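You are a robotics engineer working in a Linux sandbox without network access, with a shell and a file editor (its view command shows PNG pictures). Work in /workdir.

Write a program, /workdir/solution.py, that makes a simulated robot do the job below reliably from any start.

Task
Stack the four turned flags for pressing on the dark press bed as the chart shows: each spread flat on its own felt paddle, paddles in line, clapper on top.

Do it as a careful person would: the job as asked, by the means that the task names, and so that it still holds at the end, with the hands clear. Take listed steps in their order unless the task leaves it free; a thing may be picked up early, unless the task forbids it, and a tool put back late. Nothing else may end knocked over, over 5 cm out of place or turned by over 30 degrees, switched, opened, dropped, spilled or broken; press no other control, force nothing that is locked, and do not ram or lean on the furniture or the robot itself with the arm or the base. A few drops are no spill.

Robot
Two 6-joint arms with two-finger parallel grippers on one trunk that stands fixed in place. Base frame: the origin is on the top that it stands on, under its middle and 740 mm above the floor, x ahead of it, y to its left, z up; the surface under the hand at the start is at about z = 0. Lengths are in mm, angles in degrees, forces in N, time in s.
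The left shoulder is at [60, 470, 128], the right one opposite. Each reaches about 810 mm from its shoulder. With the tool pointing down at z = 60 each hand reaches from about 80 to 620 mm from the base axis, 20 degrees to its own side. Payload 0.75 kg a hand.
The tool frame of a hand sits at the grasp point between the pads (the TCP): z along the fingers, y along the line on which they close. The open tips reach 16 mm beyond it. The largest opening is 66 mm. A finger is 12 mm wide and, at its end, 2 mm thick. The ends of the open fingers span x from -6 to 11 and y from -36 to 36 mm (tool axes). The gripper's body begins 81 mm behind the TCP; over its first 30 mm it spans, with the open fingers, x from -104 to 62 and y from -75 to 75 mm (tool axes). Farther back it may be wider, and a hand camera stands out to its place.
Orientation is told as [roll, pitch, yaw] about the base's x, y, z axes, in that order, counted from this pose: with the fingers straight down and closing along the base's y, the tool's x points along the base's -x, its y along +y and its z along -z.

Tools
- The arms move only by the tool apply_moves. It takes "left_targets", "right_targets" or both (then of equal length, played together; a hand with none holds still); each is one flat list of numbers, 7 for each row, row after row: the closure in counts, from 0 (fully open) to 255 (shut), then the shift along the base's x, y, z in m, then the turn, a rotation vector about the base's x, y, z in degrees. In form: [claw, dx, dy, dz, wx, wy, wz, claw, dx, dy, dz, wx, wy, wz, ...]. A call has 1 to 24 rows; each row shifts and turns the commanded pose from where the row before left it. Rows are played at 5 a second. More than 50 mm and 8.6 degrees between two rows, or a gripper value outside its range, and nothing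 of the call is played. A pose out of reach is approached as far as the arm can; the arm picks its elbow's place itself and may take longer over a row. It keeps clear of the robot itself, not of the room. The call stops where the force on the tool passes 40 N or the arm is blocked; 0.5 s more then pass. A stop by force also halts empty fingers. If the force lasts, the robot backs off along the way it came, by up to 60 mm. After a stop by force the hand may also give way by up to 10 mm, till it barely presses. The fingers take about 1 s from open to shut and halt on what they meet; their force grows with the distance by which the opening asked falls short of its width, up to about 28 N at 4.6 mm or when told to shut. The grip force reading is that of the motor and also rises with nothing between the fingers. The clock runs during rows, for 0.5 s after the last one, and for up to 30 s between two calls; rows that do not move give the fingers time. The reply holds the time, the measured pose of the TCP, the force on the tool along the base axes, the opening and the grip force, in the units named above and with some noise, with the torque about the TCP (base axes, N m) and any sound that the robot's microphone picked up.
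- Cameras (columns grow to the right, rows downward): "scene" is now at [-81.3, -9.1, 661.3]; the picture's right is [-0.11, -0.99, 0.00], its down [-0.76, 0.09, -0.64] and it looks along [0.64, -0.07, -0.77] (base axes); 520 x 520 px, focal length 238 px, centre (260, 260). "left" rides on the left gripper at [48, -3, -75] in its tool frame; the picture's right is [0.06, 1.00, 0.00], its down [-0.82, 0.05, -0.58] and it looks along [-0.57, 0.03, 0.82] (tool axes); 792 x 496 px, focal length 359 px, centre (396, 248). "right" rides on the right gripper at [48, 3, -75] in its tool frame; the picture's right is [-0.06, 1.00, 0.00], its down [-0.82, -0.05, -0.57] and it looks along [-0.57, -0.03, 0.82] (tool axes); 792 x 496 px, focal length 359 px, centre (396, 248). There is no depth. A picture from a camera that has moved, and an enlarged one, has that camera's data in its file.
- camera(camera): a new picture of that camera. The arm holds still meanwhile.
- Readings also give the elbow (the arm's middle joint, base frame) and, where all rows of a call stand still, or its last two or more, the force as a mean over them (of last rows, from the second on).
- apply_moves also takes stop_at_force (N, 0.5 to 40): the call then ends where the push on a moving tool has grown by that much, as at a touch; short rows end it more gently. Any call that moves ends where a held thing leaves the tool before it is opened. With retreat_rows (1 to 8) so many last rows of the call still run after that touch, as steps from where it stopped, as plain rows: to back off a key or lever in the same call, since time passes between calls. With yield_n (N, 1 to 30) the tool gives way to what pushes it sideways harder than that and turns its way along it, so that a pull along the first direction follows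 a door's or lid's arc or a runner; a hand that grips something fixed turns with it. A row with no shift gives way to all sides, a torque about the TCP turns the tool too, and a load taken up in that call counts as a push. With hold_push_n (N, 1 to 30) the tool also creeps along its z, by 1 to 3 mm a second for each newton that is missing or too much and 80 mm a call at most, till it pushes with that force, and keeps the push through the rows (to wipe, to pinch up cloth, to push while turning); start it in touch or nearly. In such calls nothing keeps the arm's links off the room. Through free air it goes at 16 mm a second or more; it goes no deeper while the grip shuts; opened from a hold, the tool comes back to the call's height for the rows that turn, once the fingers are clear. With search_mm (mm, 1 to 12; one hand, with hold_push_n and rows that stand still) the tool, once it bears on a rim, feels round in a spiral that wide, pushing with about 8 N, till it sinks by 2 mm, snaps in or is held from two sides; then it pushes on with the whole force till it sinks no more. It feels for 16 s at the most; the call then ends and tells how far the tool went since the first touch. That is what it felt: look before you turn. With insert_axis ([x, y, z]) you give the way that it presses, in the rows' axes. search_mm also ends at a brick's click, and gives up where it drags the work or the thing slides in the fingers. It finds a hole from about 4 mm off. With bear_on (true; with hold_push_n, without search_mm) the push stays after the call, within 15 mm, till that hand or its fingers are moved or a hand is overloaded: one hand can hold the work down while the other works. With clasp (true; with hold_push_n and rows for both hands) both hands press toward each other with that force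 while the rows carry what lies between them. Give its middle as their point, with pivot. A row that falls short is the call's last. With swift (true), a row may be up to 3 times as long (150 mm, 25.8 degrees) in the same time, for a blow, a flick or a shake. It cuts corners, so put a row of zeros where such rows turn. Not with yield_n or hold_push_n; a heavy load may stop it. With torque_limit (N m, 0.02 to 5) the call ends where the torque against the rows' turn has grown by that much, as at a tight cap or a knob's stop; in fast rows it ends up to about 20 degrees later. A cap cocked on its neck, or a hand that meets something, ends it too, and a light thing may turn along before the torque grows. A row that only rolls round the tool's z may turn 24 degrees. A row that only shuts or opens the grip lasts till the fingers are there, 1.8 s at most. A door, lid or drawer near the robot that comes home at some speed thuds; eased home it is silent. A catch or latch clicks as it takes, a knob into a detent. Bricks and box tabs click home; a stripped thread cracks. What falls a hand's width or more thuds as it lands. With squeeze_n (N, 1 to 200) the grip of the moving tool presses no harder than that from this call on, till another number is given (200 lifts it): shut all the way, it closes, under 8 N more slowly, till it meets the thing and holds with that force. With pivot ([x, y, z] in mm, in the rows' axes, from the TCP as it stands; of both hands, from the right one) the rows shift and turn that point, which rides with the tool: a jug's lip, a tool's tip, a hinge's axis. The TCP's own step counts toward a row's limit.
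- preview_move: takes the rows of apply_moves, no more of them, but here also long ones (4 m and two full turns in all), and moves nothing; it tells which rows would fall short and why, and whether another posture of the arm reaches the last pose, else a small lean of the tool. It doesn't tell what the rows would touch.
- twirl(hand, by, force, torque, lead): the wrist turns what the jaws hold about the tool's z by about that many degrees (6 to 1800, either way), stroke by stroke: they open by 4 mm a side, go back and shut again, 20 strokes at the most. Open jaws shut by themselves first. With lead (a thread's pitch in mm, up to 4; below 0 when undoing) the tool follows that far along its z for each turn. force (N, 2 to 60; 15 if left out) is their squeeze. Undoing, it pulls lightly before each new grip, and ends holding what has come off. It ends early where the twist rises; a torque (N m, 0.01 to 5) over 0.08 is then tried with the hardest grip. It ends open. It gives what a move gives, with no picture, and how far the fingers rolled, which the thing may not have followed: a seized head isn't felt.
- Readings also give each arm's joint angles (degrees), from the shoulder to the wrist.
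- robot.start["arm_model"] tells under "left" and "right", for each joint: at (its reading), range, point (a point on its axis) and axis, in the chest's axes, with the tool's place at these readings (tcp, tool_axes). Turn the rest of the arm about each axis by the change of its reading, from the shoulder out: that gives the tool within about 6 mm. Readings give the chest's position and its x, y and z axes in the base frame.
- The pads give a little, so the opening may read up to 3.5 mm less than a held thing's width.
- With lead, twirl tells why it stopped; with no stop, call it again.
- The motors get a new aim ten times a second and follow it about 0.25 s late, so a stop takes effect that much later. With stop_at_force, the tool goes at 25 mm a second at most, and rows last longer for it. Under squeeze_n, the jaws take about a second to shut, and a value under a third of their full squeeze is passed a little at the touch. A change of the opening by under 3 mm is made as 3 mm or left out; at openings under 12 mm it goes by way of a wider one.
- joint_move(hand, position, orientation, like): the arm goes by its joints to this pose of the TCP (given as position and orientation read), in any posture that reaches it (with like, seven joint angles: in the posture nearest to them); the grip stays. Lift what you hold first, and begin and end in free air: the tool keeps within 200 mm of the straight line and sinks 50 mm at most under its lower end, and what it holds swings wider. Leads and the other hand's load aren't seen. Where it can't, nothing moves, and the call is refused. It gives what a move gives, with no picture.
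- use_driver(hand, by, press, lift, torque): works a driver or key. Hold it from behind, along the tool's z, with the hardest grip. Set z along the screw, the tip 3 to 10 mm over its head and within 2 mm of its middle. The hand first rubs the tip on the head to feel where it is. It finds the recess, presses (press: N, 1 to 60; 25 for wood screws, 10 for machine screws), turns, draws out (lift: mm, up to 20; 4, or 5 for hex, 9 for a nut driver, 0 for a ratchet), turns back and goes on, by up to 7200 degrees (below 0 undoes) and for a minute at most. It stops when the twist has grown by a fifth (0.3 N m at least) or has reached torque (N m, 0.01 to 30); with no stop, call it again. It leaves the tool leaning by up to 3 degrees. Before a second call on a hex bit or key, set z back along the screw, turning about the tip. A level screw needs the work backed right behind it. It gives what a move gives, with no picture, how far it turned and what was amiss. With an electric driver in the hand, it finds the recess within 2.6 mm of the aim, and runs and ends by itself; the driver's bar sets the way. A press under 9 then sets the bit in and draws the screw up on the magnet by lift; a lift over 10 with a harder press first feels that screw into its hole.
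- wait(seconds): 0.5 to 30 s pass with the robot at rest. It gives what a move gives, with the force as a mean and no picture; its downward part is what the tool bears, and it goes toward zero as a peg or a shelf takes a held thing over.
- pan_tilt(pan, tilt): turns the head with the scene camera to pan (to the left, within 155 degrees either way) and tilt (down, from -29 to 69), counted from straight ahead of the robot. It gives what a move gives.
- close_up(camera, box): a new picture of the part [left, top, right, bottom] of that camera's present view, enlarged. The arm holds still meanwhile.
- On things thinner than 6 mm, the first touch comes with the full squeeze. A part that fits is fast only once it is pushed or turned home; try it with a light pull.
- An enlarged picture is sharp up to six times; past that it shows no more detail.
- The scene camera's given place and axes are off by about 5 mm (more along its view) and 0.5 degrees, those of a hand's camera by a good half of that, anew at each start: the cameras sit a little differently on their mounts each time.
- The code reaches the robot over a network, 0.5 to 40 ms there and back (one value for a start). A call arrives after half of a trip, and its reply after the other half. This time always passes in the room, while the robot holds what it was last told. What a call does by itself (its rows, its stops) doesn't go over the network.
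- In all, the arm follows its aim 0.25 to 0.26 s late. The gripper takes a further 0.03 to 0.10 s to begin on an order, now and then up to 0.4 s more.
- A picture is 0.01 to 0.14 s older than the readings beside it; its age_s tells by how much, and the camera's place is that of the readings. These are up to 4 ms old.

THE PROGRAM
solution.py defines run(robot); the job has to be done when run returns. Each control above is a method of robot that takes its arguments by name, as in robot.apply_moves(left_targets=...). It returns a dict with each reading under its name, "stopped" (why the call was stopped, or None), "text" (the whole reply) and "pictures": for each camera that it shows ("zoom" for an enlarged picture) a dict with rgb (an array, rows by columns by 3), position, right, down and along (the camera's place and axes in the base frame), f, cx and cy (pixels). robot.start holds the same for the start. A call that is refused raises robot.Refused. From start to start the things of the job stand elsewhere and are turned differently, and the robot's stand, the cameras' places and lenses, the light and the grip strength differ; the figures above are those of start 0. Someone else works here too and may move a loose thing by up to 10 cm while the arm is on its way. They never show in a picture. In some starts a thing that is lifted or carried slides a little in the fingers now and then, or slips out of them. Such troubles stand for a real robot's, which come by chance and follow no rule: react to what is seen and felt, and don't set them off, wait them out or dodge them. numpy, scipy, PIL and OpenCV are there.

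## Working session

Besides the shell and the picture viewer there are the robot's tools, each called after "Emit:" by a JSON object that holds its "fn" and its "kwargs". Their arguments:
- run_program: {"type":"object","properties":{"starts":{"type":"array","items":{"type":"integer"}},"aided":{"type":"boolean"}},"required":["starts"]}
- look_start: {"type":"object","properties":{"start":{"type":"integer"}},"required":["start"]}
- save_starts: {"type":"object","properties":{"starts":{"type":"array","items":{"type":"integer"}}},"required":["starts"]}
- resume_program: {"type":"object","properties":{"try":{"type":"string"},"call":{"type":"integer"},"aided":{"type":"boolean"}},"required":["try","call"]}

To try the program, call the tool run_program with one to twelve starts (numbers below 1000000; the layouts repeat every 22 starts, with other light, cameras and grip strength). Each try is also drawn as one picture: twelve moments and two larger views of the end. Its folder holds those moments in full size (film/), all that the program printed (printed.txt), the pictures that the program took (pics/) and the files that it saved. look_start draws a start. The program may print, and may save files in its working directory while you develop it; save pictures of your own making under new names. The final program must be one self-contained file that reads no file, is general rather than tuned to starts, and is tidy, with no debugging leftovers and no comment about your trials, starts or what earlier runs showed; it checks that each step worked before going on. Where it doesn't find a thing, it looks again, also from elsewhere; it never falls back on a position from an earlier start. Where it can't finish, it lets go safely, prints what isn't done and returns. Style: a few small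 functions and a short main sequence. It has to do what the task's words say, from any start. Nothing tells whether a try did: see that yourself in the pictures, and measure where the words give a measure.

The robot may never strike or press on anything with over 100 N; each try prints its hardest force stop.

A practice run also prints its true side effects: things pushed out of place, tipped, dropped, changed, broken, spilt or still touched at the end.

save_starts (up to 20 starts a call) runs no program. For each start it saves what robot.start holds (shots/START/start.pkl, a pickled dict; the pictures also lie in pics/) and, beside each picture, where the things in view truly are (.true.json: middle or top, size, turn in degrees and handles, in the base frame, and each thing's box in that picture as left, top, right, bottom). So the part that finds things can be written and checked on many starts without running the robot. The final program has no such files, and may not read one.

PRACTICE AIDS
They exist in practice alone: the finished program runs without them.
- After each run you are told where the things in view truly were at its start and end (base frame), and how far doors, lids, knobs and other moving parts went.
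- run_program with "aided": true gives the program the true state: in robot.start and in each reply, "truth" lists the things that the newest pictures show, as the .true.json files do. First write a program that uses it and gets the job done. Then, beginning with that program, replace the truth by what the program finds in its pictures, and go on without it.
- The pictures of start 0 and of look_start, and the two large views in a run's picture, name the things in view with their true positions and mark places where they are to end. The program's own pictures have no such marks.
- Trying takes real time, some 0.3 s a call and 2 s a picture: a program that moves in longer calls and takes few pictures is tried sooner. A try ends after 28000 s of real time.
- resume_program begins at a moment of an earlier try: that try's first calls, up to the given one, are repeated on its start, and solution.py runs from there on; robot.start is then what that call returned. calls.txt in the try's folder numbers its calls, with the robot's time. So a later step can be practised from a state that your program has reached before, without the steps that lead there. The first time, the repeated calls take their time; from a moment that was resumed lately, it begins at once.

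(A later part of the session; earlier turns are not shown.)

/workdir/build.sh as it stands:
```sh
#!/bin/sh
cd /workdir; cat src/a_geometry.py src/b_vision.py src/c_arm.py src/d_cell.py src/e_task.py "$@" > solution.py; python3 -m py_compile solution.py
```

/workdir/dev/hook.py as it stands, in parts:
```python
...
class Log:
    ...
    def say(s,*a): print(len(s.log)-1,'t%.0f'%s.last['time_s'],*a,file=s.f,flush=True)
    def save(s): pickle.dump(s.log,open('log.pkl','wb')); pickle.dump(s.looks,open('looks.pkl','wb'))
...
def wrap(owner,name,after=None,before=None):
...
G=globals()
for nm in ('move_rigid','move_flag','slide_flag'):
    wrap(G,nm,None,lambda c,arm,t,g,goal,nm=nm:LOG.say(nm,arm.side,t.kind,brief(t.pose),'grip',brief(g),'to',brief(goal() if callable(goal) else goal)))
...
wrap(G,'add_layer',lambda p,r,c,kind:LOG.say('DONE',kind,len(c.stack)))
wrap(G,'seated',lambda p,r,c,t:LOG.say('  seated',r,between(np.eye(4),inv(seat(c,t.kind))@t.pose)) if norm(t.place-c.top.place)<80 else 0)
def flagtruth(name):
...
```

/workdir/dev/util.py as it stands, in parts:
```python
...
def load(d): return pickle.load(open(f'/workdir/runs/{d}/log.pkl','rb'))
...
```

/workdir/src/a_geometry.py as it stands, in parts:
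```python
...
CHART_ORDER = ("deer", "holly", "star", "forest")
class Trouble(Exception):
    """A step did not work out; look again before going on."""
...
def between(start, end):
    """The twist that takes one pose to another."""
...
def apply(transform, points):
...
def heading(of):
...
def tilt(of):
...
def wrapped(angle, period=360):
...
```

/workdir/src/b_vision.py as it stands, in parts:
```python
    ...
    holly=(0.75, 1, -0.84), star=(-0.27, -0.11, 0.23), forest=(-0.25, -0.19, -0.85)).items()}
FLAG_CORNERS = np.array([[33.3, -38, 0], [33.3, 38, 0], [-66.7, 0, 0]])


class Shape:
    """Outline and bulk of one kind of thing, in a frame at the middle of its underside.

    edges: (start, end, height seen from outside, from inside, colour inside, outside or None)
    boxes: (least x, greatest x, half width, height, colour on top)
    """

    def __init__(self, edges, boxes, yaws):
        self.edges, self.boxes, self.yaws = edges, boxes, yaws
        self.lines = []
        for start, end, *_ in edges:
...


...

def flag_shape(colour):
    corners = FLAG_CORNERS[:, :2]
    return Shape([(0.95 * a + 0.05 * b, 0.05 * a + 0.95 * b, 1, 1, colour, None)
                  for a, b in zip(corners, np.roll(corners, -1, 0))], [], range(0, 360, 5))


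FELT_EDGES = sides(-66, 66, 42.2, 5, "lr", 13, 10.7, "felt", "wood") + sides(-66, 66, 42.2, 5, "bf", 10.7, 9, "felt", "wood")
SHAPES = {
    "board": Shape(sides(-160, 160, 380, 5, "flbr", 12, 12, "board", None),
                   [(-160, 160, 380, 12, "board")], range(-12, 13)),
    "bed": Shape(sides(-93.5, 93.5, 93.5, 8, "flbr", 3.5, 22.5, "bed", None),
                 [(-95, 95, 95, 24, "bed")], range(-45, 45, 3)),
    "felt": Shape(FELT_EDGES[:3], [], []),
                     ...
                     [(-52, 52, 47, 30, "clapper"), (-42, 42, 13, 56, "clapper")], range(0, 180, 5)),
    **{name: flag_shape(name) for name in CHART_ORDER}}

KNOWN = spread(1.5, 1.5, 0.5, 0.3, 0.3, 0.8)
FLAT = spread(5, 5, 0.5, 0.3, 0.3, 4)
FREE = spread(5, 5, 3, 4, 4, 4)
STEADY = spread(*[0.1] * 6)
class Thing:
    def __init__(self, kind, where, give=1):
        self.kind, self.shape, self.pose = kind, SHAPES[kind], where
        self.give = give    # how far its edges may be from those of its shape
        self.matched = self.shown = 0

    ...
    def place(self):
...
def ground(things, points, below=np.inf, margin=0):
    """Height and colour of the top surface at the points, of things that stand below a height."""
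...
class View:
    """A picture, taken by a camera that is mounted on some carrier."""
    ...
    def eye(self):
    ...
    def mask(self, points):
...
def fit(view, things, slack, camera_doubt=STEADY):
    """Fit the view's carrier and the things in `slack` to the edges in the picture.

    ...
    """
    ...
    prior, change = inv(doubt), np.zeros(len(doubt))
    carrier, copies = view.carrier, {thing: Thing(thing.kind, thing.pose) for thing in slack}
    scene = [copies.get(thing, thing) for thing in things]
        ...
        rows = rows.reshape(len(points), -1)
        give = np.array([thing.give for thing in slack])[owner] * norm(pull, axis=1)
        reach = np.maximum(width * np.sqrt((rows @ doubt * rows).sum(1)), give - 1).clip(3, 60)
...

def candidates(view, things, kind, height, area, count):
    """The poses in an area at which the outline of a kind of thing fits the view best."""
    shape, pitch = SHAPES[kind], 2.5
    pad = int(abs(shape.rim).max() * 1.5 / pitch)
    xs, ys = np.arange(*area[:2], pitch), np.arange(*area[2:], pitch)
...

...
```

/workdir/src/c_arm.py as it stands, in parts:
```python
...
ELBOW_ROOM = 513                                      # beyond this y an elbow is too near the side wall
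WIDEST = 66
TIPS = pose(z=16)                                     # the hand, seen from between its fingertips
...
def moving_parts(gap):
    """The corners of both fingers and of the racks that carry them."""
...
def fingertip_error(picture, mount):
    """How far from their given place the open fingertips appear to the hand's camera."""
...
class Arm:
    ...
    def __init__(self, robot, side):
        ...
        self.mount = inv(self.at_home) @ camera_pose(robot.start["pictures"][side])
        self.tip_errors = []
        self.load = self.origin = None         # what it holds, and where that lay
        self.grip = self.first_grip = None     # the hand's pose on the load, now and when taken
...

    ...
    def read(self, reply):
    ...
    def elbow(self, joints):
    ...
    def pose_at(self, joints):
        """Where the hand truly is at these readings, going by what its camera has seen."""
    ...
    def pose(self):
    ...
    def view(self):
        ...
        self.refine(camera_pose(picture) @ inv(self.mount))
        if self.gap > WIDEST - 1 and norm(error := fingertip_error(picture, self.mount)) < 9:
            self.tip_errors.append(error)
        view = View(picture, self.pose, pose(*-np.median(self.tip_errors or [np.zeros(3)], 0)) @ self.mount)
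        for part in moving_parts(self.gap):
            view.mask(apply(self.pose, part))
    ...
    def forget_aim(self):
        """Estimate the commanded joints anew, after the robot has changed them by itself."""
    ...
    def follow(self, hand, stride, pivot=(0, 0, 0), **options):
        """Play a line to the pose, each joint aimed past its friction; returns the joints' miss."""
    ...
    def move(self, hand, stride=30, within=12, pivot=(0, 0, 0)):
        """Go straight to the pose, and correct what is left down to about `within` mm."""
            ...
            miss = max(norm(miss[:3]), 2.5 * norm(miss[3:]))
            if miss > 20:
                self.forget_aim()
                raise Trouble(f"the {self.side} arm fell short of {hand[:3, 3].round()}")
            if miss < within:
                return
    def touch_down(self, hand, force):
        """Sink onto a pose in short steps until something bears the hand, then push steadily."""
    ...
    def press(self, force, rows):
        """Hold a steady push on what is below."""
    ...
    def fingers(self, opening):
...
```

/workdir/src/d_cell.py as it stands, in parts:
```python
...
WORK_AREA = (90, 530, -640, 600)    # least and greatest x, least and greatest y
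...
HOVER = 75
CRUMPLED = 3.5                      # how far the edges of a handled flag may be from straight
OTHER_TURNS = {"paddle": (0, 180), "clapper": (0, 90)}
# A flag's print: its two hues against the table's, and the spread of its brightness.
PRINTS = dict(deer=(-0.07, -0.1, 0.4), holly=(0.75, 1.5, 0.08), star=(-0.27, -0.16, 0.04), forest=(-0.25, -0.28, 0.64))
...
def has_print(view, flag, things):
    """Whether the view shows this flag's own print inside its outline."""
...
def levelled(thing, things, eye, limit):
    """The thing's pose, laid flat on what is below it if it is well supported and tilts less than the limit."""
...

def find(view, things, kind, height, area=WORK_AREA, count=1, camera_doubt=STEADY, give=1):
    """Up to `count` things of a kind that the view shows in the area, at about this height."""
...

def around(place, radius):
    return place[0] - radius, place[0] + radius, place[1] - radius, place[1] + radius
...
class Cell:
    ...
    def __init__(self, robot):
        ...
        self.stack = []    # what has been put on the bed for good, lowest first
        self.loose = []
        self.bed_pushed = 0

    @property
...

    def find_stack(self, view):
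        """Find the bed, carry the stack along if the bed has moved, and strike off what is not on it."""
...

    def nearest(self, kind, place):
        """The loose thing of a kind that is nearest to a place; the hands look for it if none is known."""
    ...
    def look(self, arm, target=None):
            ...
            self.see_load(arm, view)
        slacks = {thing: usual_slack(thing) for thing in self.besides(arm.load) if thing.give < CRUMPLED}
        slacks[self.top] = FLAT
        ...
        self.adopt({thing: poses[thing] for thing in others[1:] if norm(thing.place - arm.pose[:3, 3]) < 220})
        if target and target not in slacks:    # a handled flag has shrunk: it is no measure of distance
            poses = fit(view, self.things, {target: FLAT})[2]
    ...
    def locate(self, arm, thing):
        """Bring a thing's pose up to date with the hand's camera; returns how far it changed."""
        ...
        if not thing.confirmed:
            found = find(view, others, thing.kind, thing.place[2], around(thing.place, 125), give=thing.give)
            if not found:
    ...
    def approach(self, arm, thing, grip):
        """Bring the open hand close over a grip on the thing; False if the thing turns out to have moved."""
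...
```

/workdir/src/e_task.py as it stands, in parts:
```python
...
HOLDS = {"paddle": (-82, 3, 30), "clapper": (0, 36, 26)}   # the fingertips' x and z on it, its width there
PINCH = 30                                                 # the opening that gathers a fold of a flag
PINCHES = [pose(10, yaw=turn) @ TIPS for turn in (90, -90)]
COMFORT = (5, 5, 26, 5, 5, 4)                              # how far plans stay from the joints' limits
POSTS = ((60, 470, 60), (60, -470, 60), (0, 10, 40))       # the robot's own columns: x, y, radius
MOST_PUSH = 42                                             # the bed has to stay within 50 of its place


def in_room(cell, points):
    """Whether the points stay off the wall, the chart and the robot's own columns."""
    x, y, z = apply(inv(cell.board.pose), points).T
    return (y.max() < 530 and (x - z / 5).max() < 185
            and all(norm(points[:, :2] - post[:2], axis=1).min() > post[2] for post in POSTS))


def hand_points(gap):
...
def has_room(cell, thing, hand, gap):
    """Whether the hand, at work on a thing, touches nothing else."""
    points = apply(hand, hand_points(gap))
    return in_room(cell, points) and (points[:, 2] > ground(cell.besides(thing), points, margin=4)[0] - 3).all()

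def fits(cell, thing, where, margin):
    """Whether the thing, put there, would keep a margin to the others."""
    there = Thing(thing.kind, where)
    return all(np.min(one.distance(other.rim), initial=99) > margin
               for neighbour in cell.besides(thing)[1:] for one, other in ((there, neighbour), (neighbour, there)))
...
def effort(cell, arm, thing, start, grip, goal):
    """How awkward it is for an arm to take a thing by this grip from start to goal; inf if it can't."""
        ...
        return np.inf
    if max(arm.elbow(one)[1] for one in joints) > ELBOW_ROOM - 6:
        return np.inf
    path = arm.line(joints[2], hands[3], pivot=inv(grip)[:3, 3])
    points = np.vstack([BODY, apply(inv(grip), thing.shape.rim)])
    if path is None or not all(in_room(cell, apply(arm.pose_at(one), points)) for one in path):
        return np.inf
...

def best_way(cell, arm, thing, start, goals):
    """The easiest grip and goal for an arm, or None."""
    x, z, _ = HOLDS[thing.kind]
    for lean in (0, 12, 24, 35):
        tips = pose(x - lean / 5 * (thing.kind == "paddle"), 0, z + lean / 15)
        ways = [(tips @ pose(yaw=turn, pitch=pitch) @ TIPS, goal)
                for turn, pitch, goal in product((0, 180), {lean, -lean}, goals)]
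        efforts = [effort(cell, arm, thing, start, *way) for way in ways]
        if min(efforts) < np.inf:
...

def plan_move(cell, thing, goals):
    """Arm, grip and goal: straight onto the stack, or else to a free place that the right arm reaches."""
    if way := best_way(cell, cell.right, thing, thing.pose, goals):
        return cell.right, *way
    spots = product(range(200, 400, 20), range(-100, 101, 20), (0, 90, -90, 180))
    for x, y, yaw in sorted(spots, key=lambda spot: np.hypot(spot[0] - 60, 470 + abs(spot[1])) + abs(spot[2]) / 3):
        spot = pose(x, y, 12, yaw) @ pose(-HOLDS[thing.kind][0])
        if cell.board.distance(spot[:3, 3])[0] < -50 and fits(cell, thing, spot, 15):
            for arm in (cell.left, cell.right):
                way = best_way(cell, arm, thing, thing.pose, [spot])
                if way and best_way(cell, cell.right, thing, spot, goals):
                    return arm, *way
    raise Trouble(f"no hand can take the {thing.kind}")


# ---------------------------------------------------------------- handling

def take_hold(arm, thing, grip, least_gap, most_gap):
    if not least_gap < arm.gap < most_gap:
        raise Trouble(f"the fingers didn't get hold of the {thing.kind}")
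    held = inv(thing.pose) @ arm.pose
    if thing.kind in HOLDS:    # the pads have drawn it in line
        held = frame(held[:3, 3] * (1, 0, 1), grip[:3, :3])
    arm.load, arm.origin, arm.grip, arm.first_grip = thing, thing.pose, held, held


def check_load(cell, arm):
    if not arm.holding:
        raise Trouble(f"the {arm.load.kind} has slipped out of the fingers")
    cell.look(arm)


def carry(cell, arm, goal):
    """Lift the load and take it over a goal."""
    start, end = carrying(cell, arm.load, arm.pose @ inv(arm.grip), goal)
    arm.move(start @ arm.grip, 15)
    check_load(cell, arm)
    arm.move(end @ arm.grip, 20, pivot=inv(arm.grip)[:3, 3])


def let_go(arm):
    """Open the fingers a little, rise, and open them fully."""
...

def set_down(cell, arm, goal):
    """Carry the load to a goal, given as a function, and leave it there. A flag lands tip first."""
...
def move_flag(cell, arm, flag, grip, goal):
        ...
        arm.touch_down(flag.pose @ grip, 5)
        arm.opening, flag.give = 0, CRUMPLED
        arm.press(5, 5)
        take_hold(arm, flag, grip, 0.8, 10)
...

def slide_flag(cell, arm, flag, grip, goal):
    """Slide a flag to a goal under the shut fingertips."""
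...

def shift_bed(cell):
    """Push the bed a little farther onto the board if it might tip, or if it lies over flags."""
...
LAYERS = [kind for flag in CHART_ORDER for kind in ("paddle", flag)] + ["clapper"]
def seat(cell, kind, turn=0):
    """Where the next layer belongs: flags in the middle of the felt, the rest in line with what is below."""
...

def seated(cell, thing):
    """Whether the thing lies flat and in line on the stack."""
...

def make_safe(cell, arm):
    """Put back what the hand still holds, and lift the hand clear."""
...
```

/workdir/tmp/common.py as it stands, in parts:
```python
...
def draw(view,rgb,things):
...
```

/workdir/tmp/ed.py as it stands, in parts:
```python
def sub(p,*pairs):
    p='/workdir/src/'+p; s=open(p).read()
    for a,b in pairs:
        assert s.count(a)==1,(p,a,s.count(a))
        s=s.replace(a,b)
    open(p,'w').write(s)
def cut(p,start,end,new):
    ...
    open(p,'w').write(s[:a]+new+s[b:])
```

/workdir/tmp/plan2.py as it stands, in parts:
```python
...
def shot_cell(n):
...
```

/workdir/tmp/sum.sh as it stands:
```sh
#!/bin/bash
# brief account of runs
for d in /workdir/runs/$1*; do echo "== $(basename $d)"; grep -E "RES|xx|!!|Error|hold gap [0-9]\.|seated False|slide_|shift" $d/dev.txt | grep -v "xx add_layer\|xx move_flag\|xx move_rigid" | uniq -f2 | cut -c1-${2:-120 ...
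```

View /workdir/tmp/a.png

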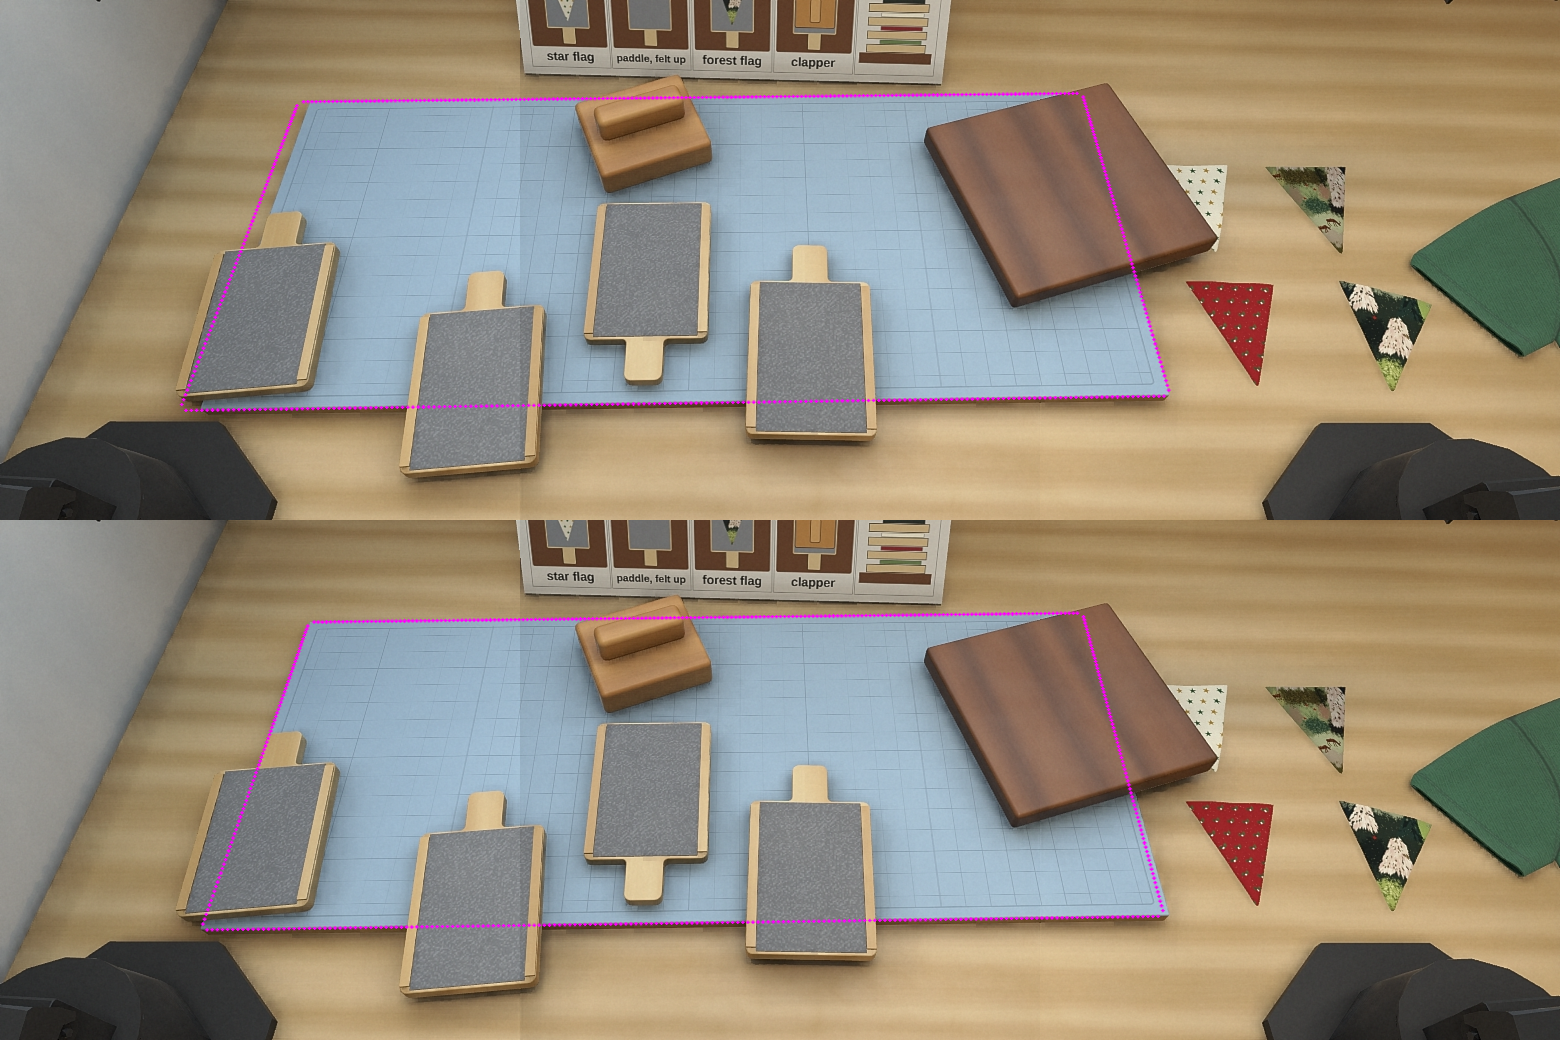

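```bash
cd /workdir && cat > tmp/p2.py <<'EOF'
import sys; sys.path.insert(0,'/workdir/tmp')
from ed import *
sub('b_vision.py',
('''FLAG_CORNERS = np.array([[33.3, -38, 0], [33.3, 38, 0], [-66.7, 0, 0]])
''',''),
('''    def __init__(self, edges, boxes, yaws):
        self.edges, self.boxes, self.yaws = edges, boxes, yaws
''','''    def __init__(self, edges, boxes, yaws, give=1):
        self.edges, self.boxes, self.yaws, self.give = edges, boxes, yaws, give
'''),
('''    boxes: (least x, greatest x, half width, height, colour on top)
''','''    boxes: (least x, greatest x, half width, height, colour on top)
    give: how far the true edges may be from these
'''),
('''def flag_shape(colour):
    corners = FLAG_CORNERS[:, :2]
''','''def flag_shape(colour, tip, base, give):
    corners = np.array([[base, -38], [base, 38], [tip, 0]])
'''),
("[], range(0, 360, 5))\n\n\nFELT","[], range(0, 360, 5), give)\n\n\nFELT"),
('''    **{name: flag_shape(name) for name in CHART_ORDER}}
''','''    **{name: flag_shape(name, -66.7, 33.3, 1) for name in CHART_ORDER}}
CREASED = {name: flag_shape(name, -60, 30, 3.5) for name in CHART_ORDER}    # flags that have been pinched
'''),
('''    def __init__(self, kind, where, give=1):
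        self.kind, self.shape, self.pose = kind, SHAPES[kind], where
        self.give = give    # how far its edges may be from those of its shape
''','''    def __init__(self, kind, where, shape=None):
        self.kind, self.shape, self.pose = kind, shape or SHAPES[kind], where
'''),
("{thing: Thing(thing.kind, thing.pose) for thing in slack}","{thing: Thing(thing.kind, thing.pose, thing.shape) for thing in slack}"),
("[thing.give for thing in slack]","[thing.shape.give for thing in slack]"),
('''def candidates(view, things, kind, height, area, count):
    """The poses in an area at which the outline of a kind of thing fits the view best."""
    shape, pitch = SHAPES[kind], 2.5
''','''def candidates(view, things, shape, height, area, count):
    """The poses in an area at which a shape's outline fits the view best."""
    pitch = 2.5
'''))
sub('c_arm.py',
("        self.tip_errors = []\n","        self.tip_errors = [fingertip_error(robot.start[\"pictures\"][side], self.mount)]\n        self.no_go = []                        # poses of which it has fallen short\n"),
('''        if self.gap > WIDEST - 1 and norm(error := fingertip_error(picture, self.mount)) < 9:
            self.tip_errors.append(error)
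        view = View(picture, self.pose, pose(*-np.median(self.tip_errors or [np.zeros(3)], 0)) @ self.mount)
''','''        if self.gap > WIDEST - 1:
            self.tip_errors.append(fingertip_error(picture, self.mount))
        errors = [error for error in self.tip_errors if norm(error) < 16] or [np.zeros(3)]
        view = View(picture, self.pose, pose(*-np.median(errors, 0)) @ self.mount)
'''),
('''            if miss > 20:
                self.forget_aim()
''','''            if miss > 20:
                self.forget_aim()
                self.no_go.append(hand)
'''))
sub('d_cell.py',
("CRUMPLED = 3.5                      # how far the edges of a handled flag may be from straight\n",""),
('OTHER_TURNS = {"paddle": (0, 180), "clapper": (0, 90)}\n','''# Poses that are easily mistaken for each other.
ALIKE = {"paddle": [pose(), pose(yaw=180)], "clapper": [pose(), pose(yaw=90)], "board": [pose(y=y) for y in range(-16, 17, 8)]}
'''))
cut('d_cell.py','def find(view','def around','''def plausible(view, thing, things, height):
    """Whether enough of the thing's outline is seen, in its own colours and on some support."""
    least, share = (200, 0.4) if thing.kind == "board" else (20 if thing.shape.give == 1 else 36, 0.65)
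    if thing.matched < max(least, share * thing.shown):
        return False
    if thing.kind in PRINTS:
        return abs(ground(things, thing.place, height - 7)[0] - height) < 4 and has_print(view, thing, things)
    return -15 < ground(things, thing.place)[0] - height < 8


def find(view, things, kind, height, area=WORK_AREA, count=1, camera_doubt=STEADY, shape=None):
    """Up to `count` things of a kind that the view shows in the area, at about this height."""
    found, carrier = [], view.carrier
    for start in candidates(view, things, shape or SHAPES[kind], height, area, count + 2):
        tries = [Thing(kind, start @ other, shape) for other in ALIKE.get(kind, [pose()])]
        for thing in tries:
            slack = FLAT if kind in (*CHART_ORDER, "board") else FREE
            thing.pose = fit(view, things + found + [thing], {thing: slack}, camera_doubt)[2][thing]
            view.carrier = carrier
        thing = max(tries, key=lambda one: 3 * one.matched - one.shown)
        taken = any(norm(other.place - thing.place) < 45 for other in things + found if other.kind == kind)
        if not taken and plausible(view, thing, things, height):
            thing.pose = levelled(thing, things, view.eye, 4)
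            found.append(thing)
    return sorted(found, key=lambda one: one.shown - 2 * one.matched)[:count]


''')
cut('d_cell.py','    def find_stack','    def nearest','''    def in_place(self, view, thing):
        seen = fit(view, self.things, {thing: FLAT})[2][thing]
        return thing.confirmed and norm(between(thing.pose, seen)) < 7

    def find_stack(self, view):
        """Find the bed, carry the stack along if the bed has moved, and strike off what is not on it."""
        if not (self.stack and self.in_place(view, self.bed)):
            beds = find(view, [self.board] + self.stack, "bed", 12)
            if not beds:
                raise Trouble("the press bed is not to be seen")
            now, self.bed = beds[0].pose, self.bed or beds[0]
            now = now @ pose(yaw=90 * round(wrapped(heading(self.bed.pose) - heading(now)) / 90))
            for thing in self.stack:
                thing.pose = now @ inv(self.bed.pose) @ thing.pose
            self.bed.pose = now
        while self.stack and not (self.in_place(view, self.stack[-1]) and self.in_place(view, self.top)):
            self.stack.pop()

    def find_loose(self, view, kind, area=WORK_AREA):
        """Find what is missing of a kind: on the board, on the table, or on top of something else."""
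        levels = [(12, area), (0, area)] + [
            (thing.place[2] + thing.shape.boxes[0][3] - 2 * (kind in PRINTS), around(thing.place, 130))
            for thing in dict.fromkeys((self.top, self.bed, *self.loose)) if thing.kind in ("bed", "paddle")]
        shape = CREASED[kind] if kind in self.pinched else None
        for height, where in levels:
            if missing := (4 if kind == "paddle" else 1) - sum(thing.kind == kind for thing in self.things):
                self.loose += find(view, self.things, kind, height, where, missing, shape=shape)

''')
sub('d_cell.py',
("        self.loose = []\n        self.bed_pushed = 0\n","        self.loose = []\n        self.pinched, self.bed_pushed = set(), 0\n"),
("if thing.give < CRUMPLED}","if thing.kind not in self.pinched}"),
("a handled flag has shrunk","a pinched flag has shrunk"),
("around(thing.place, 125), give=thing.give)","around(thing.place, 125), shape=thing.shape)"))

sub('e_task.py',
("POSTS = ((60, 470, 60), (60, -470, 60), (0, 10, 40))       # the robot's own columns: x, y, radius\n",
"""POSTS = ((60, 470, 82), (60, -470, 82), (0, 10, 60))       # the robot's own columns: x, y, radius
GUARD = np.array([(62 * np.cos(angle), 100 * np.sin(angle), 40) for angle in np.radians(range(0, 360, 15))]
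                 + [(50 * np.cos(angle), 50 * np.sin(angle), 0) for angle in np.radians(range(0, 360, 30))])
"""),
('''def in_room(cell, points):
    """Whether the points stay off the wall, the chart and the robot's own columns."""
    x, y, z = apply(inv(cell.board.pose), points).T
    return (y.max() < 530 and (x - z / 5).max() < 185
            and all(norm(points[:, :2] - post[:2], axis=1).min() > post[2] for post in POSTS))
''','''def in_room(cell, hand, points):
    """Whether the hand with these points of it stays off the wall, the chart and the robot's own columns."""
    points = apply(hand, points)
    x, y, z = apply(inv(cell.board.pose), points).T
    return y.max() < 530 and (x - z / 5).max() < 185 and all(
        norm(part[:, :2] - post[:2], axis=1).min() > post[2] - spare
        for post in POSTS for part, spare in ((apply(hand, GUARD), 0), (points, 22)))
'''),
("    return in_room(cell, points) and (points","    return in_room(cell, hand, hand_points(gap)) and (points"),
("in_room(cell, apply(arm.pose_at(one), points))","in_room(cell, arm.pose_at(one), points)"),
("    there = Thing(thing.kind, where)\n","    there = Thing(thing.kind, where, thing.shape)\n"),
('''    if max(arm.elbow(one)[1] for one in joints) > ELBOW_ROOM - 6:
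        return np.inf
''','''    if max(arm.elbow(one)[1] for one in joints) > ELBOW_ROOM - 6:
        return np.inf
    if any(norm(between(hand, failed) * (1, 1, 0.2, 3, 3, 1)) < 20 for hand in hands for failed in arm.no_go):
        return np.inf
'''),
('''    """The easiest grip and goal for an arm, or None."""
    x, z, _ = HOLDS[thing.kind]
    for lean in (0, 12, 24, 35):
        tips = pose(x - lean / 5 * (thing.kind == "paddle"), 0, z + lean / 15)
        ways = [(tips @ pose(yaw=turn, pitch=pitch) @ TIPS, goal)
                for turn, pitch, goal in product((0, 180), {lean, -lean}, goals)]
''','''    """The easiest grip and goal for an arm, or None."""
    for lean in (0, 12, 24, 35) if thing.kind in HOLDS else [0]:
        ways = list(product(grips(thing, lean), goals))
'''),
('''def best_way(''','''def grips(thing, lean):
    """The hand's poses on a thing in which it can take it, leaning by so much."""
    if thing.kind in PRINTS:
        return PINCHES
    x, z, _ = HOLDS[thing.kind]
    tips = pose(x - lean / 5 * (thing.kind == "paddle"), 0, z + lean / 15)
    return [tips @ pose(yaw=turn, pitch=pitch) @ TIPS for turn, pitch in product((0, 180), {lean, -lean})]


def best_way('''))
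cut('e_task.py','def plan_move','# ---------------------------------------------------------------- handling','''def plan_move(cell, thing, goals):
    """Arm, grip and goal: straight onto the stack, or else to a free place that the right arm reaches."""
    if way := best_way(cell, cell.right, thing, thing.pose, goals):
        return cell.right, *way
    arms = [arm for arm in (cell.left, cell.right) if best_way(cell, arm, thing, thing.pose, [thing.pose])]
    spots = product(range(200, 400, 20), range(-100, 101, 20), (0, 90, -90, 180)) if arms and thing.kind in HOLDS else []
    for x, y, yaw in sorted(spots, key=lambda spot: np.hypot(spot[0] - 60, 470 + abs(spot[1])) + abs(spot[2]) / 3):
        spot = pose(x, y, 12, yaw) @ pose(-HOLDS[thing.kind][0])
        if cell.board.distance(spot[:3, 3])[0] < -50 and fits(cell, thing, spot, 15):
            for arm in arms:
                way = best_way(cell, arm, thing, thing.pose, [spot])
                if way and best_way(cell, cell.right, thing, spot, goals):
                    return arm, *way
    return None


def lies_free(cell, thing, where):
    """Whether the thing, slid there, would be well supported and apart from the others."""
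    rim = apply(where, thing.shape.rim)
    if thing.kind in HOLDS:
        return cell.board.distance(where[:3, 3])[0] < -25 and fits(cell, thing, where, 4)
    apart = all(norm(rim[:, None] - other.rim, axis=2).min() > 8 for other in cell.loose if other is not thing)
    return apart and np.ptp(ground(cell.things, rim, margin=12)[0]) < 1 and has_room(cell, thing, where @ PINCHES[0], PINCH + 20)


def plan_slide(cell, thing):
    """Arm, touch and goal to slide a thing that can't be taken where it lies to the nearest place where it can."""
    if thing.kind in PRINTS:
        points = thing.shape.rim[::3] * 0.7
        points = points[np.argsort(-cell.bed.distance(apply(thing.pose, points))[0])[:3]]
    else:
        points = [(0, 0, thing.shape.boxes[-1][3] + 0.7 * (thing.kind == "paddle"))]
    touches = [pose(*point, turn) @ TIPS for point in points for turn in range(0, 360, 30)]
    for distance, angle in product(range(10, 111, 10), range(0, 360, 15)):
        enough, goal = (pose(*apply(pose(yaw=angle), (way, 0, 0))) @ thing.pose for way in (distance, distance + 12))
        for arm in (cell.right, cell.left) if lies_free(cell, thing, goal) else ():
            if all(best_way(cell, arm, thing, where, [where]) for where in (enough, goal)):
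                efforts = [effort(cell, arm, thing, thing.pose, touch, goal) for touch in touches]
                if min(efforts) < np.inf:
                    return arm, touches[np.isfinite(efforts).argmax()], goal
    raise Trouble(f"no hand can get at the {thing.kind}")


''')
sub('e_task.py',
("        arm.opening, flag.give = 0, CRUMPLED\n","        cell.pinched.add(flag.kind)\n        arm.opening, flag.shape = 0, CREASED[flag.kind]\n"))
cut('e_task.py','def slide_flag','def shift_bed','''def slide(cell, arm, thing, touch, goal):
    """Slide a thing to a goal under the fingertips."""
    opening, force = (0, 3) if thing.kind in PRINTS else (44, 5)
    if cell.approach(arm, thing, touch):
        arm.fingers(opening)
        arm.touch_down(thing.pose @ touch, force)
        arm.follow(goal @ inv(thing.pose) @ arm.pose, 6, hold_push_n=force)
        thing.pose = goal
        lift_off(arm)
        cell.locate(arm, thing)


def pat_down(cell, arm, paddle):
    """Press on a paddle that the crease of the flag below still holds up."""
    touch = min((pose(15, 0, 10.7, turn) @ TIPS for turn in range(0, 360, 90)),
                key=lambda one: effort(cell, arm, paddle, paddle.pose, one, paddle.pose))
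    if cell.approach(arm, paddle, touch):
        arm.fingers(PINCH)
        arm.touch_down(paddle.pose @ touch, 6)
        arm.press(6, 10)
        lift_off(arm)
        cell.locate(arm, paddle)


''')
cut('e_task.py','def let_go','def set_down','''def lift_off(arm):
    arm.move(arm.pose @ pose(z=60), 15)
    arm.fingers(WIDEST)


def let_go(arm):
    """Open the fingers just enough, and lift them off."""
    arm.fingers(HOLDS[arm.load.kind][2] + 20 if arm.load and arm.load.kind in HOLDS else max(PINCH, arm.opening))
    arm.load = None
    lift_off(arm)


''')
cut('e_task.py','def seated','def make_safe','''def seats(cell, kind):
    return [seat(cell, kind, turn) for turn in ((0, 180) if kind == "clapper" else (0,))]


def misfit(cell, thing):
    """How far a thing is from its seat along and about each axis, in shares of what is allowed."""
    shift, turn = ((14, 8), 20) if thing.kind in PRINTS else ((12, 12), 6) if cell.top is cell.bed else ((6, 5), 4)
    errors = [abs(between(np.eye(4), inv(where) @ thing.pose)) for where in seats(cell, thing.kind)]
    return min(errors, key=norm) / (*shift, 3, 2.5, 2.5, turn)


def bring(cell, thing):
    """Take one step that gets a thing nearer to its seat."""
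    goals, off = seats(cell, thing.kind), misfit(cell, thing)
    if thing.kind == "paddle" and cell.stack and off[[0, 1, 5]].max() < 1 and off.max() < 3.5:
        return pat_down(cell, cell.right, thing)
    if not (plan := plan_move(cell, thing, goals)):
        arm, touch, goal = plan_slide(cell, thing)
        return slide(cell, arm, thing, touch, goal)
    arm, grip, goal = plan
    below = cell.top if any(goal is one for one in goals) else cell.board
    offset = inv(below.pose) @ goal
    (move_flag if thing.kind in PRINTS else move_rigid)(cell, arm, thing, grip, lambda: below.pose @ offset)


def add_layer(cell, kind):
    """Bring the next thing onto the stack, until a look shows that it sits there."""
    thing = cell.nearest(kind, seat(cell, kind)[:3, 3])
    for _ in range(8):
        if misfit(cell, thing).max() < 1:
            cell.loose.remove(thing)
            cell.stack.append(thing)
            return
        bring(cell, thing)
    raise Trouble(f"the {kind} doesn't come to sit on the stack")


''')
p='/workdir/dev/hook.py'; s=open(p).read()
s=s.replace("'slide_flag'","'slide'").replace("wrap(G,'seated',lambda p,r,c,t:LOG.say('  seated',r,","wrap(G,'pat_down',None,lambda c,a,t:LOG.say('pat_down'))\nwrap(G,'misfit',lambda p,r,c,t:LOG.say('  seated',r.max()<1,")
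open(p,'w').write(s)
EOF
python3 tmp/p2.py && ./build.sh && cat > tmp/v4.py <<'EOF'
exec(open('/workdir/tmp/common.py').read()); exec(open('/workdir/src/d_cell.py').read())
import pickle
for run in ('024_start2','024_start3','024_start5','021_start9'):
    L=load(run); K=pickle.load(open(f'/workdir/runs/{run}/looks.pkl','rb')); out=[]
    for k in K:
        if k['target'] is None: continue
        kind,p,m,s=k['things'][k['target']]
        if kind in PRINTS and 40<p[2,3]<90 and k['gap']>60:
            v=View(list(L[k['call']][2]['pictures'].values())[0],k['carrier'],k['mount'])
            for f in moving_parts(k['gap']): v.mask(apply(k['carrier'],f))
            T=[Thing(a,b) for a,b,_,_ in k['things']]; t=T[k['target']]; t.shape=CREASED[kind]; q=fit(v,T,{t:FLAT})[2][t]
            t.pose=q; out.append('%s%d %d>%d/%d%s'%(kind[:2],k['call'],m,t.matched,t.shown,'' if has_print(v,t,T) else ' NOPRINT'))
    print(run,out)
EOF
python3 tmp/v4.py; cat tmp/plan2.py
```

```text
024_start2 ['de53 44>42/62', 'ho128 38>44/62', 'st228 35>45/62']
024_start3 ['de56 41>42/62', 'ho104 36>41/62', 'ho117 26>24/62', 'st199 60>56/62']
024_start5 ['de72 56>60/62', 'ho118 64>59/62', 'st188 55>56/62', 'st190 50>57/62', 'st192 43>52/56', 'st209 43>57/62', 'fo285 40>51/59']
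021_start9 ['de50 65>51/62', 'ho95 0>0/62 NOPRINT', 'ho121 46>58/62', 'ho123 45>58/62', 'ho125 47>54/60', 'ho142 58>56/62', 'ho144 55>56/62', 'ho146 56>48/58', 'ho164 61>56/62', 'st233 67>46/62', 'fo298 48>56/62', 'fo300 54>57/62', 'fo302 52>55/60', 'fo319 59>57/62']
exec(open('/workdir/tmp/common.py').read())
import pickle,json
def shot_cell(n):
    st=pickle.load(open(f'/workdir/shots/{n}/start.pkl','rb'))
    class R: start=st
    cell=Cell(R); T=[]
    for f in glob.glob(f'/workdir/shots/{n}/**/*.true.json',recursive=True):
        j=json.load(open(f)); T.append(('',0,dict(truth=j if isinstance(j,list) else j.get('things'))))
    T=truth(T); B=[t for t in T if t.kind=='board']
    cell.board=B[0] if B else Thing('board',pose(347,61,0)); cell.bed=[t for t in T if t.kind=='bed'][0]
    cell.bed.pose=cell.bed.pose@pose(yaw=wrapped(heading(cell.bed.pose),90)-heading(cell.bed.pose))
    cell.loose=[t for t in T if t.kind not in('bed','board')]
    return cell
if __name__=='__main__':
  for n in map(int,sys.argv[1:]):
    cell=shot_cell(n); print(n,'bed',cell.bed.place[:2],'%.0f'%heading(cell.bed.pose),end=': ')
    for kind in LAYERS:
        K=[t for t in cell.loose if t.kind==kind]
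        if not K: print('no',kind,end='; '); continue
        t=min(K,key=lambda t:norm(t.place-cell.bed.place)); t0=time.time(); s=''
        if kind in PRINTS: s=min(effort(cell,cell.right,t,t.pose,g,seat(cell,kind)) for g in PINCHES); s=kind+' INF' if s==np.inf else ''; t.pose=seat(cell,kind)
        else:
            for i in range(3):
                goals=[seat(cell,kind,u) for u in ((0,180) if kind=='clapper' else (0,))]
                try: a,g,goal=plan_move(cell,t,goals)
                except Trouble as e: s+=str(e); t.pose=goals[0]; break
                s+='%s%s%.0f'%(a.side[0],'' if g[0,0]>0 else '*',tilt(g))+('>(%.0f,%.0f|%.0f)'%(*goal[:2,3],heading(goal)) if goal[2,3]<20 else ''); t.pose=goal
                if seated(cell,t): break
        cell.loose.remove(t); cell.stack.append(t); print(s,'%.0fs'%(time.time()-t0) if time.time()-t0>3 else '',end='')
    print(flush=True)
```

```bash
cd /workdir && cat > tmp/v5.py <<'EOF'
exec(open('/workdir/tmp/common.py').read()); exec(open('/workdir/src/d_cell.py').read())
import pickle
ims=[]
for run,calls in (('024_start2',(53,128,228)),('024_start3',(56,104,117))):
    L=load(run); K={k['call']:k for k in pickle.load(open(f'/workdir/runs/{run}/looks.pkl','rb'))}
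    for c in calls:
        k=K[c]; P=list(L[c][2]['pictures'].values())[0]; v=View(P,k['carrier'],k['mount'])
        for f in moving_parts(k['gap']): v.mask(apply(k['carrier'],f))
        T=[Thing(a,b) for a,b,_,_ in k['things']]; t=T[k['target']]; t.shape=CREASED[t.kind]; t.pose=fit(v,T,{t:FLAT})[2][t]
        ims.append(draw(v,P['rgb'],T)[0:300,160:660])
save('a.png',np.vstack([np.hstack(ims[:3]),np.hstack(ims[3:])]))
EOF
python3 tmp/v5.py
```

```text
(no output)
```

View /workdir/tmp/a.png

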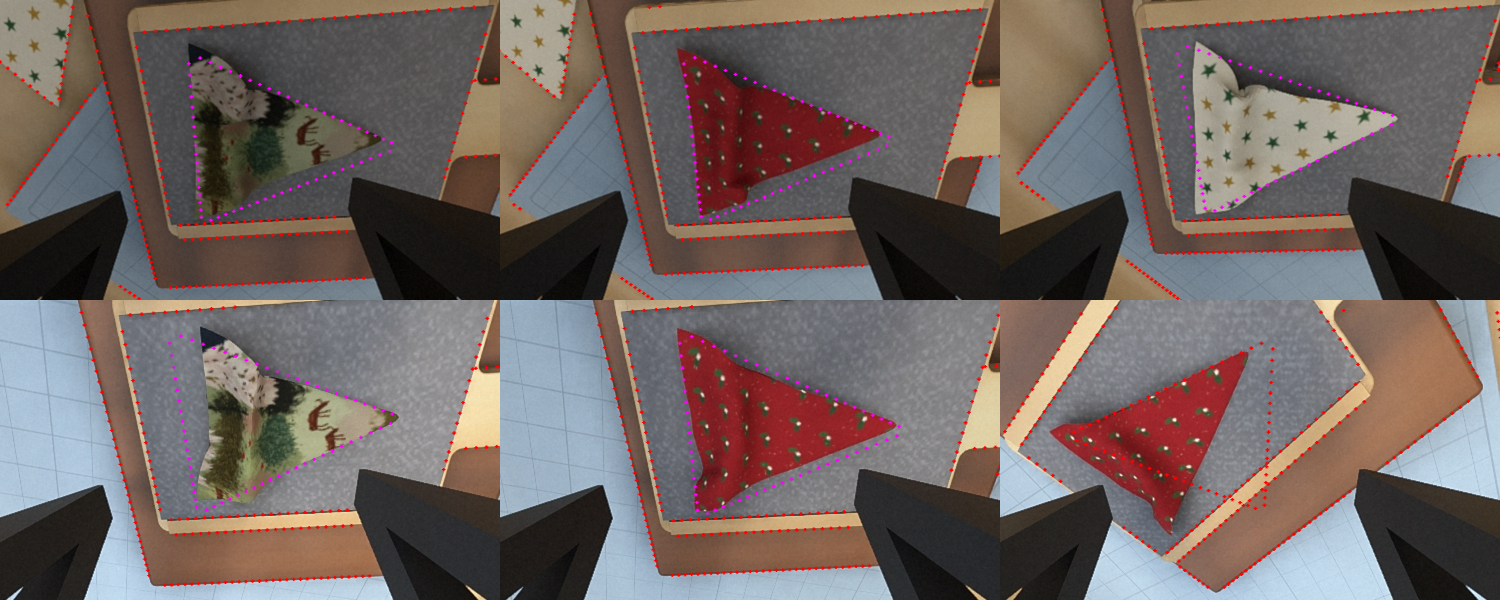

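```bash
cd /workdir && cat > tmp/p3.py <<'EOF'
import sys; sys.path.insert(0,'/workdir/tmp')
from ed import *
cut('b_vision.py','def flag_shape','FELT_EDGES =','''def flag_shape(colour, crease=0):
    """A pennant, shortened by what the crease of a pinch takes up."""
    side = np.array([[-62, 1.8], [-5, 23.4], [25, 34.8], [30, 36.7]]) + np.outer((1, 1, -1, -1), (crease / 2, 0))
    side, base = side if crease else side[[0, 3]], 33.3 - crease / 2
    ends = [((base, -34), (base, 34)), *zip(side[1:], side), *zip(side * (1, -1), side[1:] * (1, -1))]
    return Shape([(*pair, 1, 1, colour, None) for pair in ends], [], range(0, 360, 5), 1 + crease / 4)


''')
sub('b_vision.py',("flag_shape(name, -66.7, 33.3, 1)","flag_shape(name)"),("flag_shape(name, -60, 30, 3.5)","flag_shape(name, 11)"))
EOF
python3 tmp/p3.py && ./build.sh && sed -i "s/q=fit(v,T,{t:FLAT})/t.pose=max([x for x in T if x.kind=='paddle'],key=lambda x:x.place[2]).pose@pose(16.7,z=10.7); p0=t.pose; q=fit(v,T,{t:FLAT})/; s/'%s%d %d>%d\/%d%s'%(kind\[:2\],k\['call'\],m,t.matched,t.shown,/'%s%d %d\/%d%s%s'%(kind[:2],k['call'],t.matched,t.shown,between(np.eye(4),inv(p0)@q)[[0,1,5]].round(),/" tmp/v4.py && python3 tmp/v4.py
```

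```text
024_start2 ['de53 62/66[ 4.  3. -2.]', 'ho128 64/66[4. 2. 0.]', 'st228 56/66[5. 2. 6.]']
024_start3 ['de56 46/66[-2.  2.  2.]', 'ho104 62/66[ 4.  2. -1.]', 'ho117 55/65[ 5.  2. -1.]', 'st199 61/66[ 0. -1.  6.]']
024_start5 ['de72 61/66[-2.  2.  2.]', 'ho118 63/66[ 1. -0.  3.]', 'st188 63/66[ 1. -4. 16.]', 'st190 62/66[ 1. -4. 16.]', 'st192 56/59[ 1. -4. 16.]', 'st209 61/66[ 3. -1. -2.]', 'fo285 57/63[  6.   4. -11.]']
021_start9 ['de50 63/66[2. 0. 3.]', 'ho95 0/66[0. 0. 0.] NOPRINT', 'ho121 60/66[-3.  5.  4.]', 'ho123 60/66[-3.  5.  4.]', 'ho125 58/64[-3.  5.  4.]', 'ho142 59/66[ 5. -7. -2.]', 'ho144 59/66[ 5. -7. -2.]', 'ho146 52/62[ 5. -7. -1.]', 'ho164 56/66[-2. -2.  1.]', 'st233 50/66[ 3. -2.  0.]', 'fo298 62/66[ 1. -1. -9.]', 'fo300 59/66[ 1. -1. -9.]', 'fo302 61/64[ 1. -1. -9.]', 'fo319 61/66[4. 2. 2.]']
```

```bash
cd /workdir && cat > tmp/plan3.py <<'EOF'
exec(open('/workdir/tmp/plan2.py').read().split("if __name__")[0]); exec(open('/workdir/src/d_cell.py').read()); exec(open('/workdir/src/e_task.py').read())
for n in map(int,sys.argv[1:]):
    cell=shot_cell(n); print(n,end=': ')
    for kind in LAYERS:
        K=[t for t in cell.loose if t.kind==kind]
        if not K: print('no',kind,end='; '); continue
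        t=min(K,key=lambda t:norm(t.place-cell.bed.place)); t0=time.time(); s=''
        for i in range(4):
            goals=seats(cell,kind); plan=plan_move(cell,t,goals)
            if not plan:
                try: a,g,goal=plan_slide(cell,t)
                except Trouble as e: s+=str(e); t.pose=goals[0]; break
                s+='SLIDE-%s-%s%s'%(kind,a.side[0],(goal-t.pose)[:2,3].round()); t.pose=goal; continue
            a,g,goal=plan
            if kind not in PRINTS: s+='%s%s%.0f'%(a.side[0],'' if g[0,0]>0 else '*',tilt(g))+('>' if goal[2,3]<20 else '')
            t.pose=goal
            if misfit(cell,t).max()<1: break
        cell.loose.remove(t); cell.stack.append(t); print(s,'%.0fs'%(time.time()-t0) if time.time()-t0>4 else '',end='')
    print(flush=True)
EOF
(timeout 550 python3 tmp/plan3.py 0 2 4 6 8 10 12 14 16 18 > tmp/o1 2>&1 &  timeout 550 python3 tmp/plan3.py 1 3 5 7 9 11 13 15 17 19 > tmp/o2 2>&1; wait); sort -n tmp/o1 tmp/o2
```

```text
0: r0  r12 no hand can get at the holly l0>r0 SLIDE-star-r[ 11. -41.] l12>r0  r*12 
1: r*0  l0>r0 SLIDE-holly-r[-21. -36.] l0>r0 no star; l12>r0  l0>r0 
2: r*0  r0  l0>r0  l35>r0  r24 
3: r0  r12  l*0>r0  l0>r0  l0>r0 
4: r0  r0  l0>r0 SLIDE-star-r[  0. -42.] l0>r0  r0 
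5: r0  r0 no hand can get at the holly 4sl0>r0 SLIDE-star-r[-16. -60.] l0>r0  l12>r0 
6: r0  r0  l0>r0 SLIDE-star-r[  0. -52.] l0>r0  r24 
7: r0  r24  l0>r0  l0>r0  l0>r0 
8: r0  r24  l0>r0  l0>r*0 10s r35 
9: r0  r24  l0>r0  l0>r0  r35 
10: r0  r24  l0>r0  l*0>r0  l0>r0 
11: r0  r12  l0>r0  l0>r0  l0>r0 
12: r0  r0  l0>r0  l12>r0  l0>r0 
13: r0  r0 no hand can get at the holly 6sl0>r0 SLIDE-star-r[-31. -54.] l12>r0  l12>r0 
14: r0  r0  l0>r0  l12>r0  l0>r0 
15: r0  r12 SLIDE-holly-r[  0. -32.] l0>r0  l0>r0  r24 
16: r0  r12 SLIDE-holly-r[ 36. -62.] 13sl0>r0 SLIDE-star-r[-11. -41.] l0>r0  r0 
17: r0  l0>r0  l0>r0  l12>r0  r35 
18: r0  r0 SLIDE-holly-r[ 36. -62.] l0>r0 no hand can get at the star 10sl12>r0  r24 
19: r0  l0>r0 SLIDE-holly-r[ 36. -62.] 16sl0>r0  SLIDE-paddle-l[ 23. -23.]l24>r0  l0>r0 
```

```bash
cd /workdir && sed -i 's/slide_|shift/slide |pat_|shift/; s/hold gap \[0-9\]\\.|//' tmp/sum.sh && cat tmp/sum.sh && ./build.sh dev/hook.py
```

```text
#!/bin/bash
# brief account of runs
for d in /workdir/runs/$1*; do echo "== $(basename $d)"; grep -E "RES|xx|!!|Error|seated False|slide |pat_|shift" $d/dev.txt | grep -v "xx add_layer\|xx move_flag\|xx move_rigid" | uniq -f2 | cut -c1-${2:-120} | head -${3:-30}; grep DONE $d/dev.txt | tail -1; grep END $d/dev.txt; done
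```

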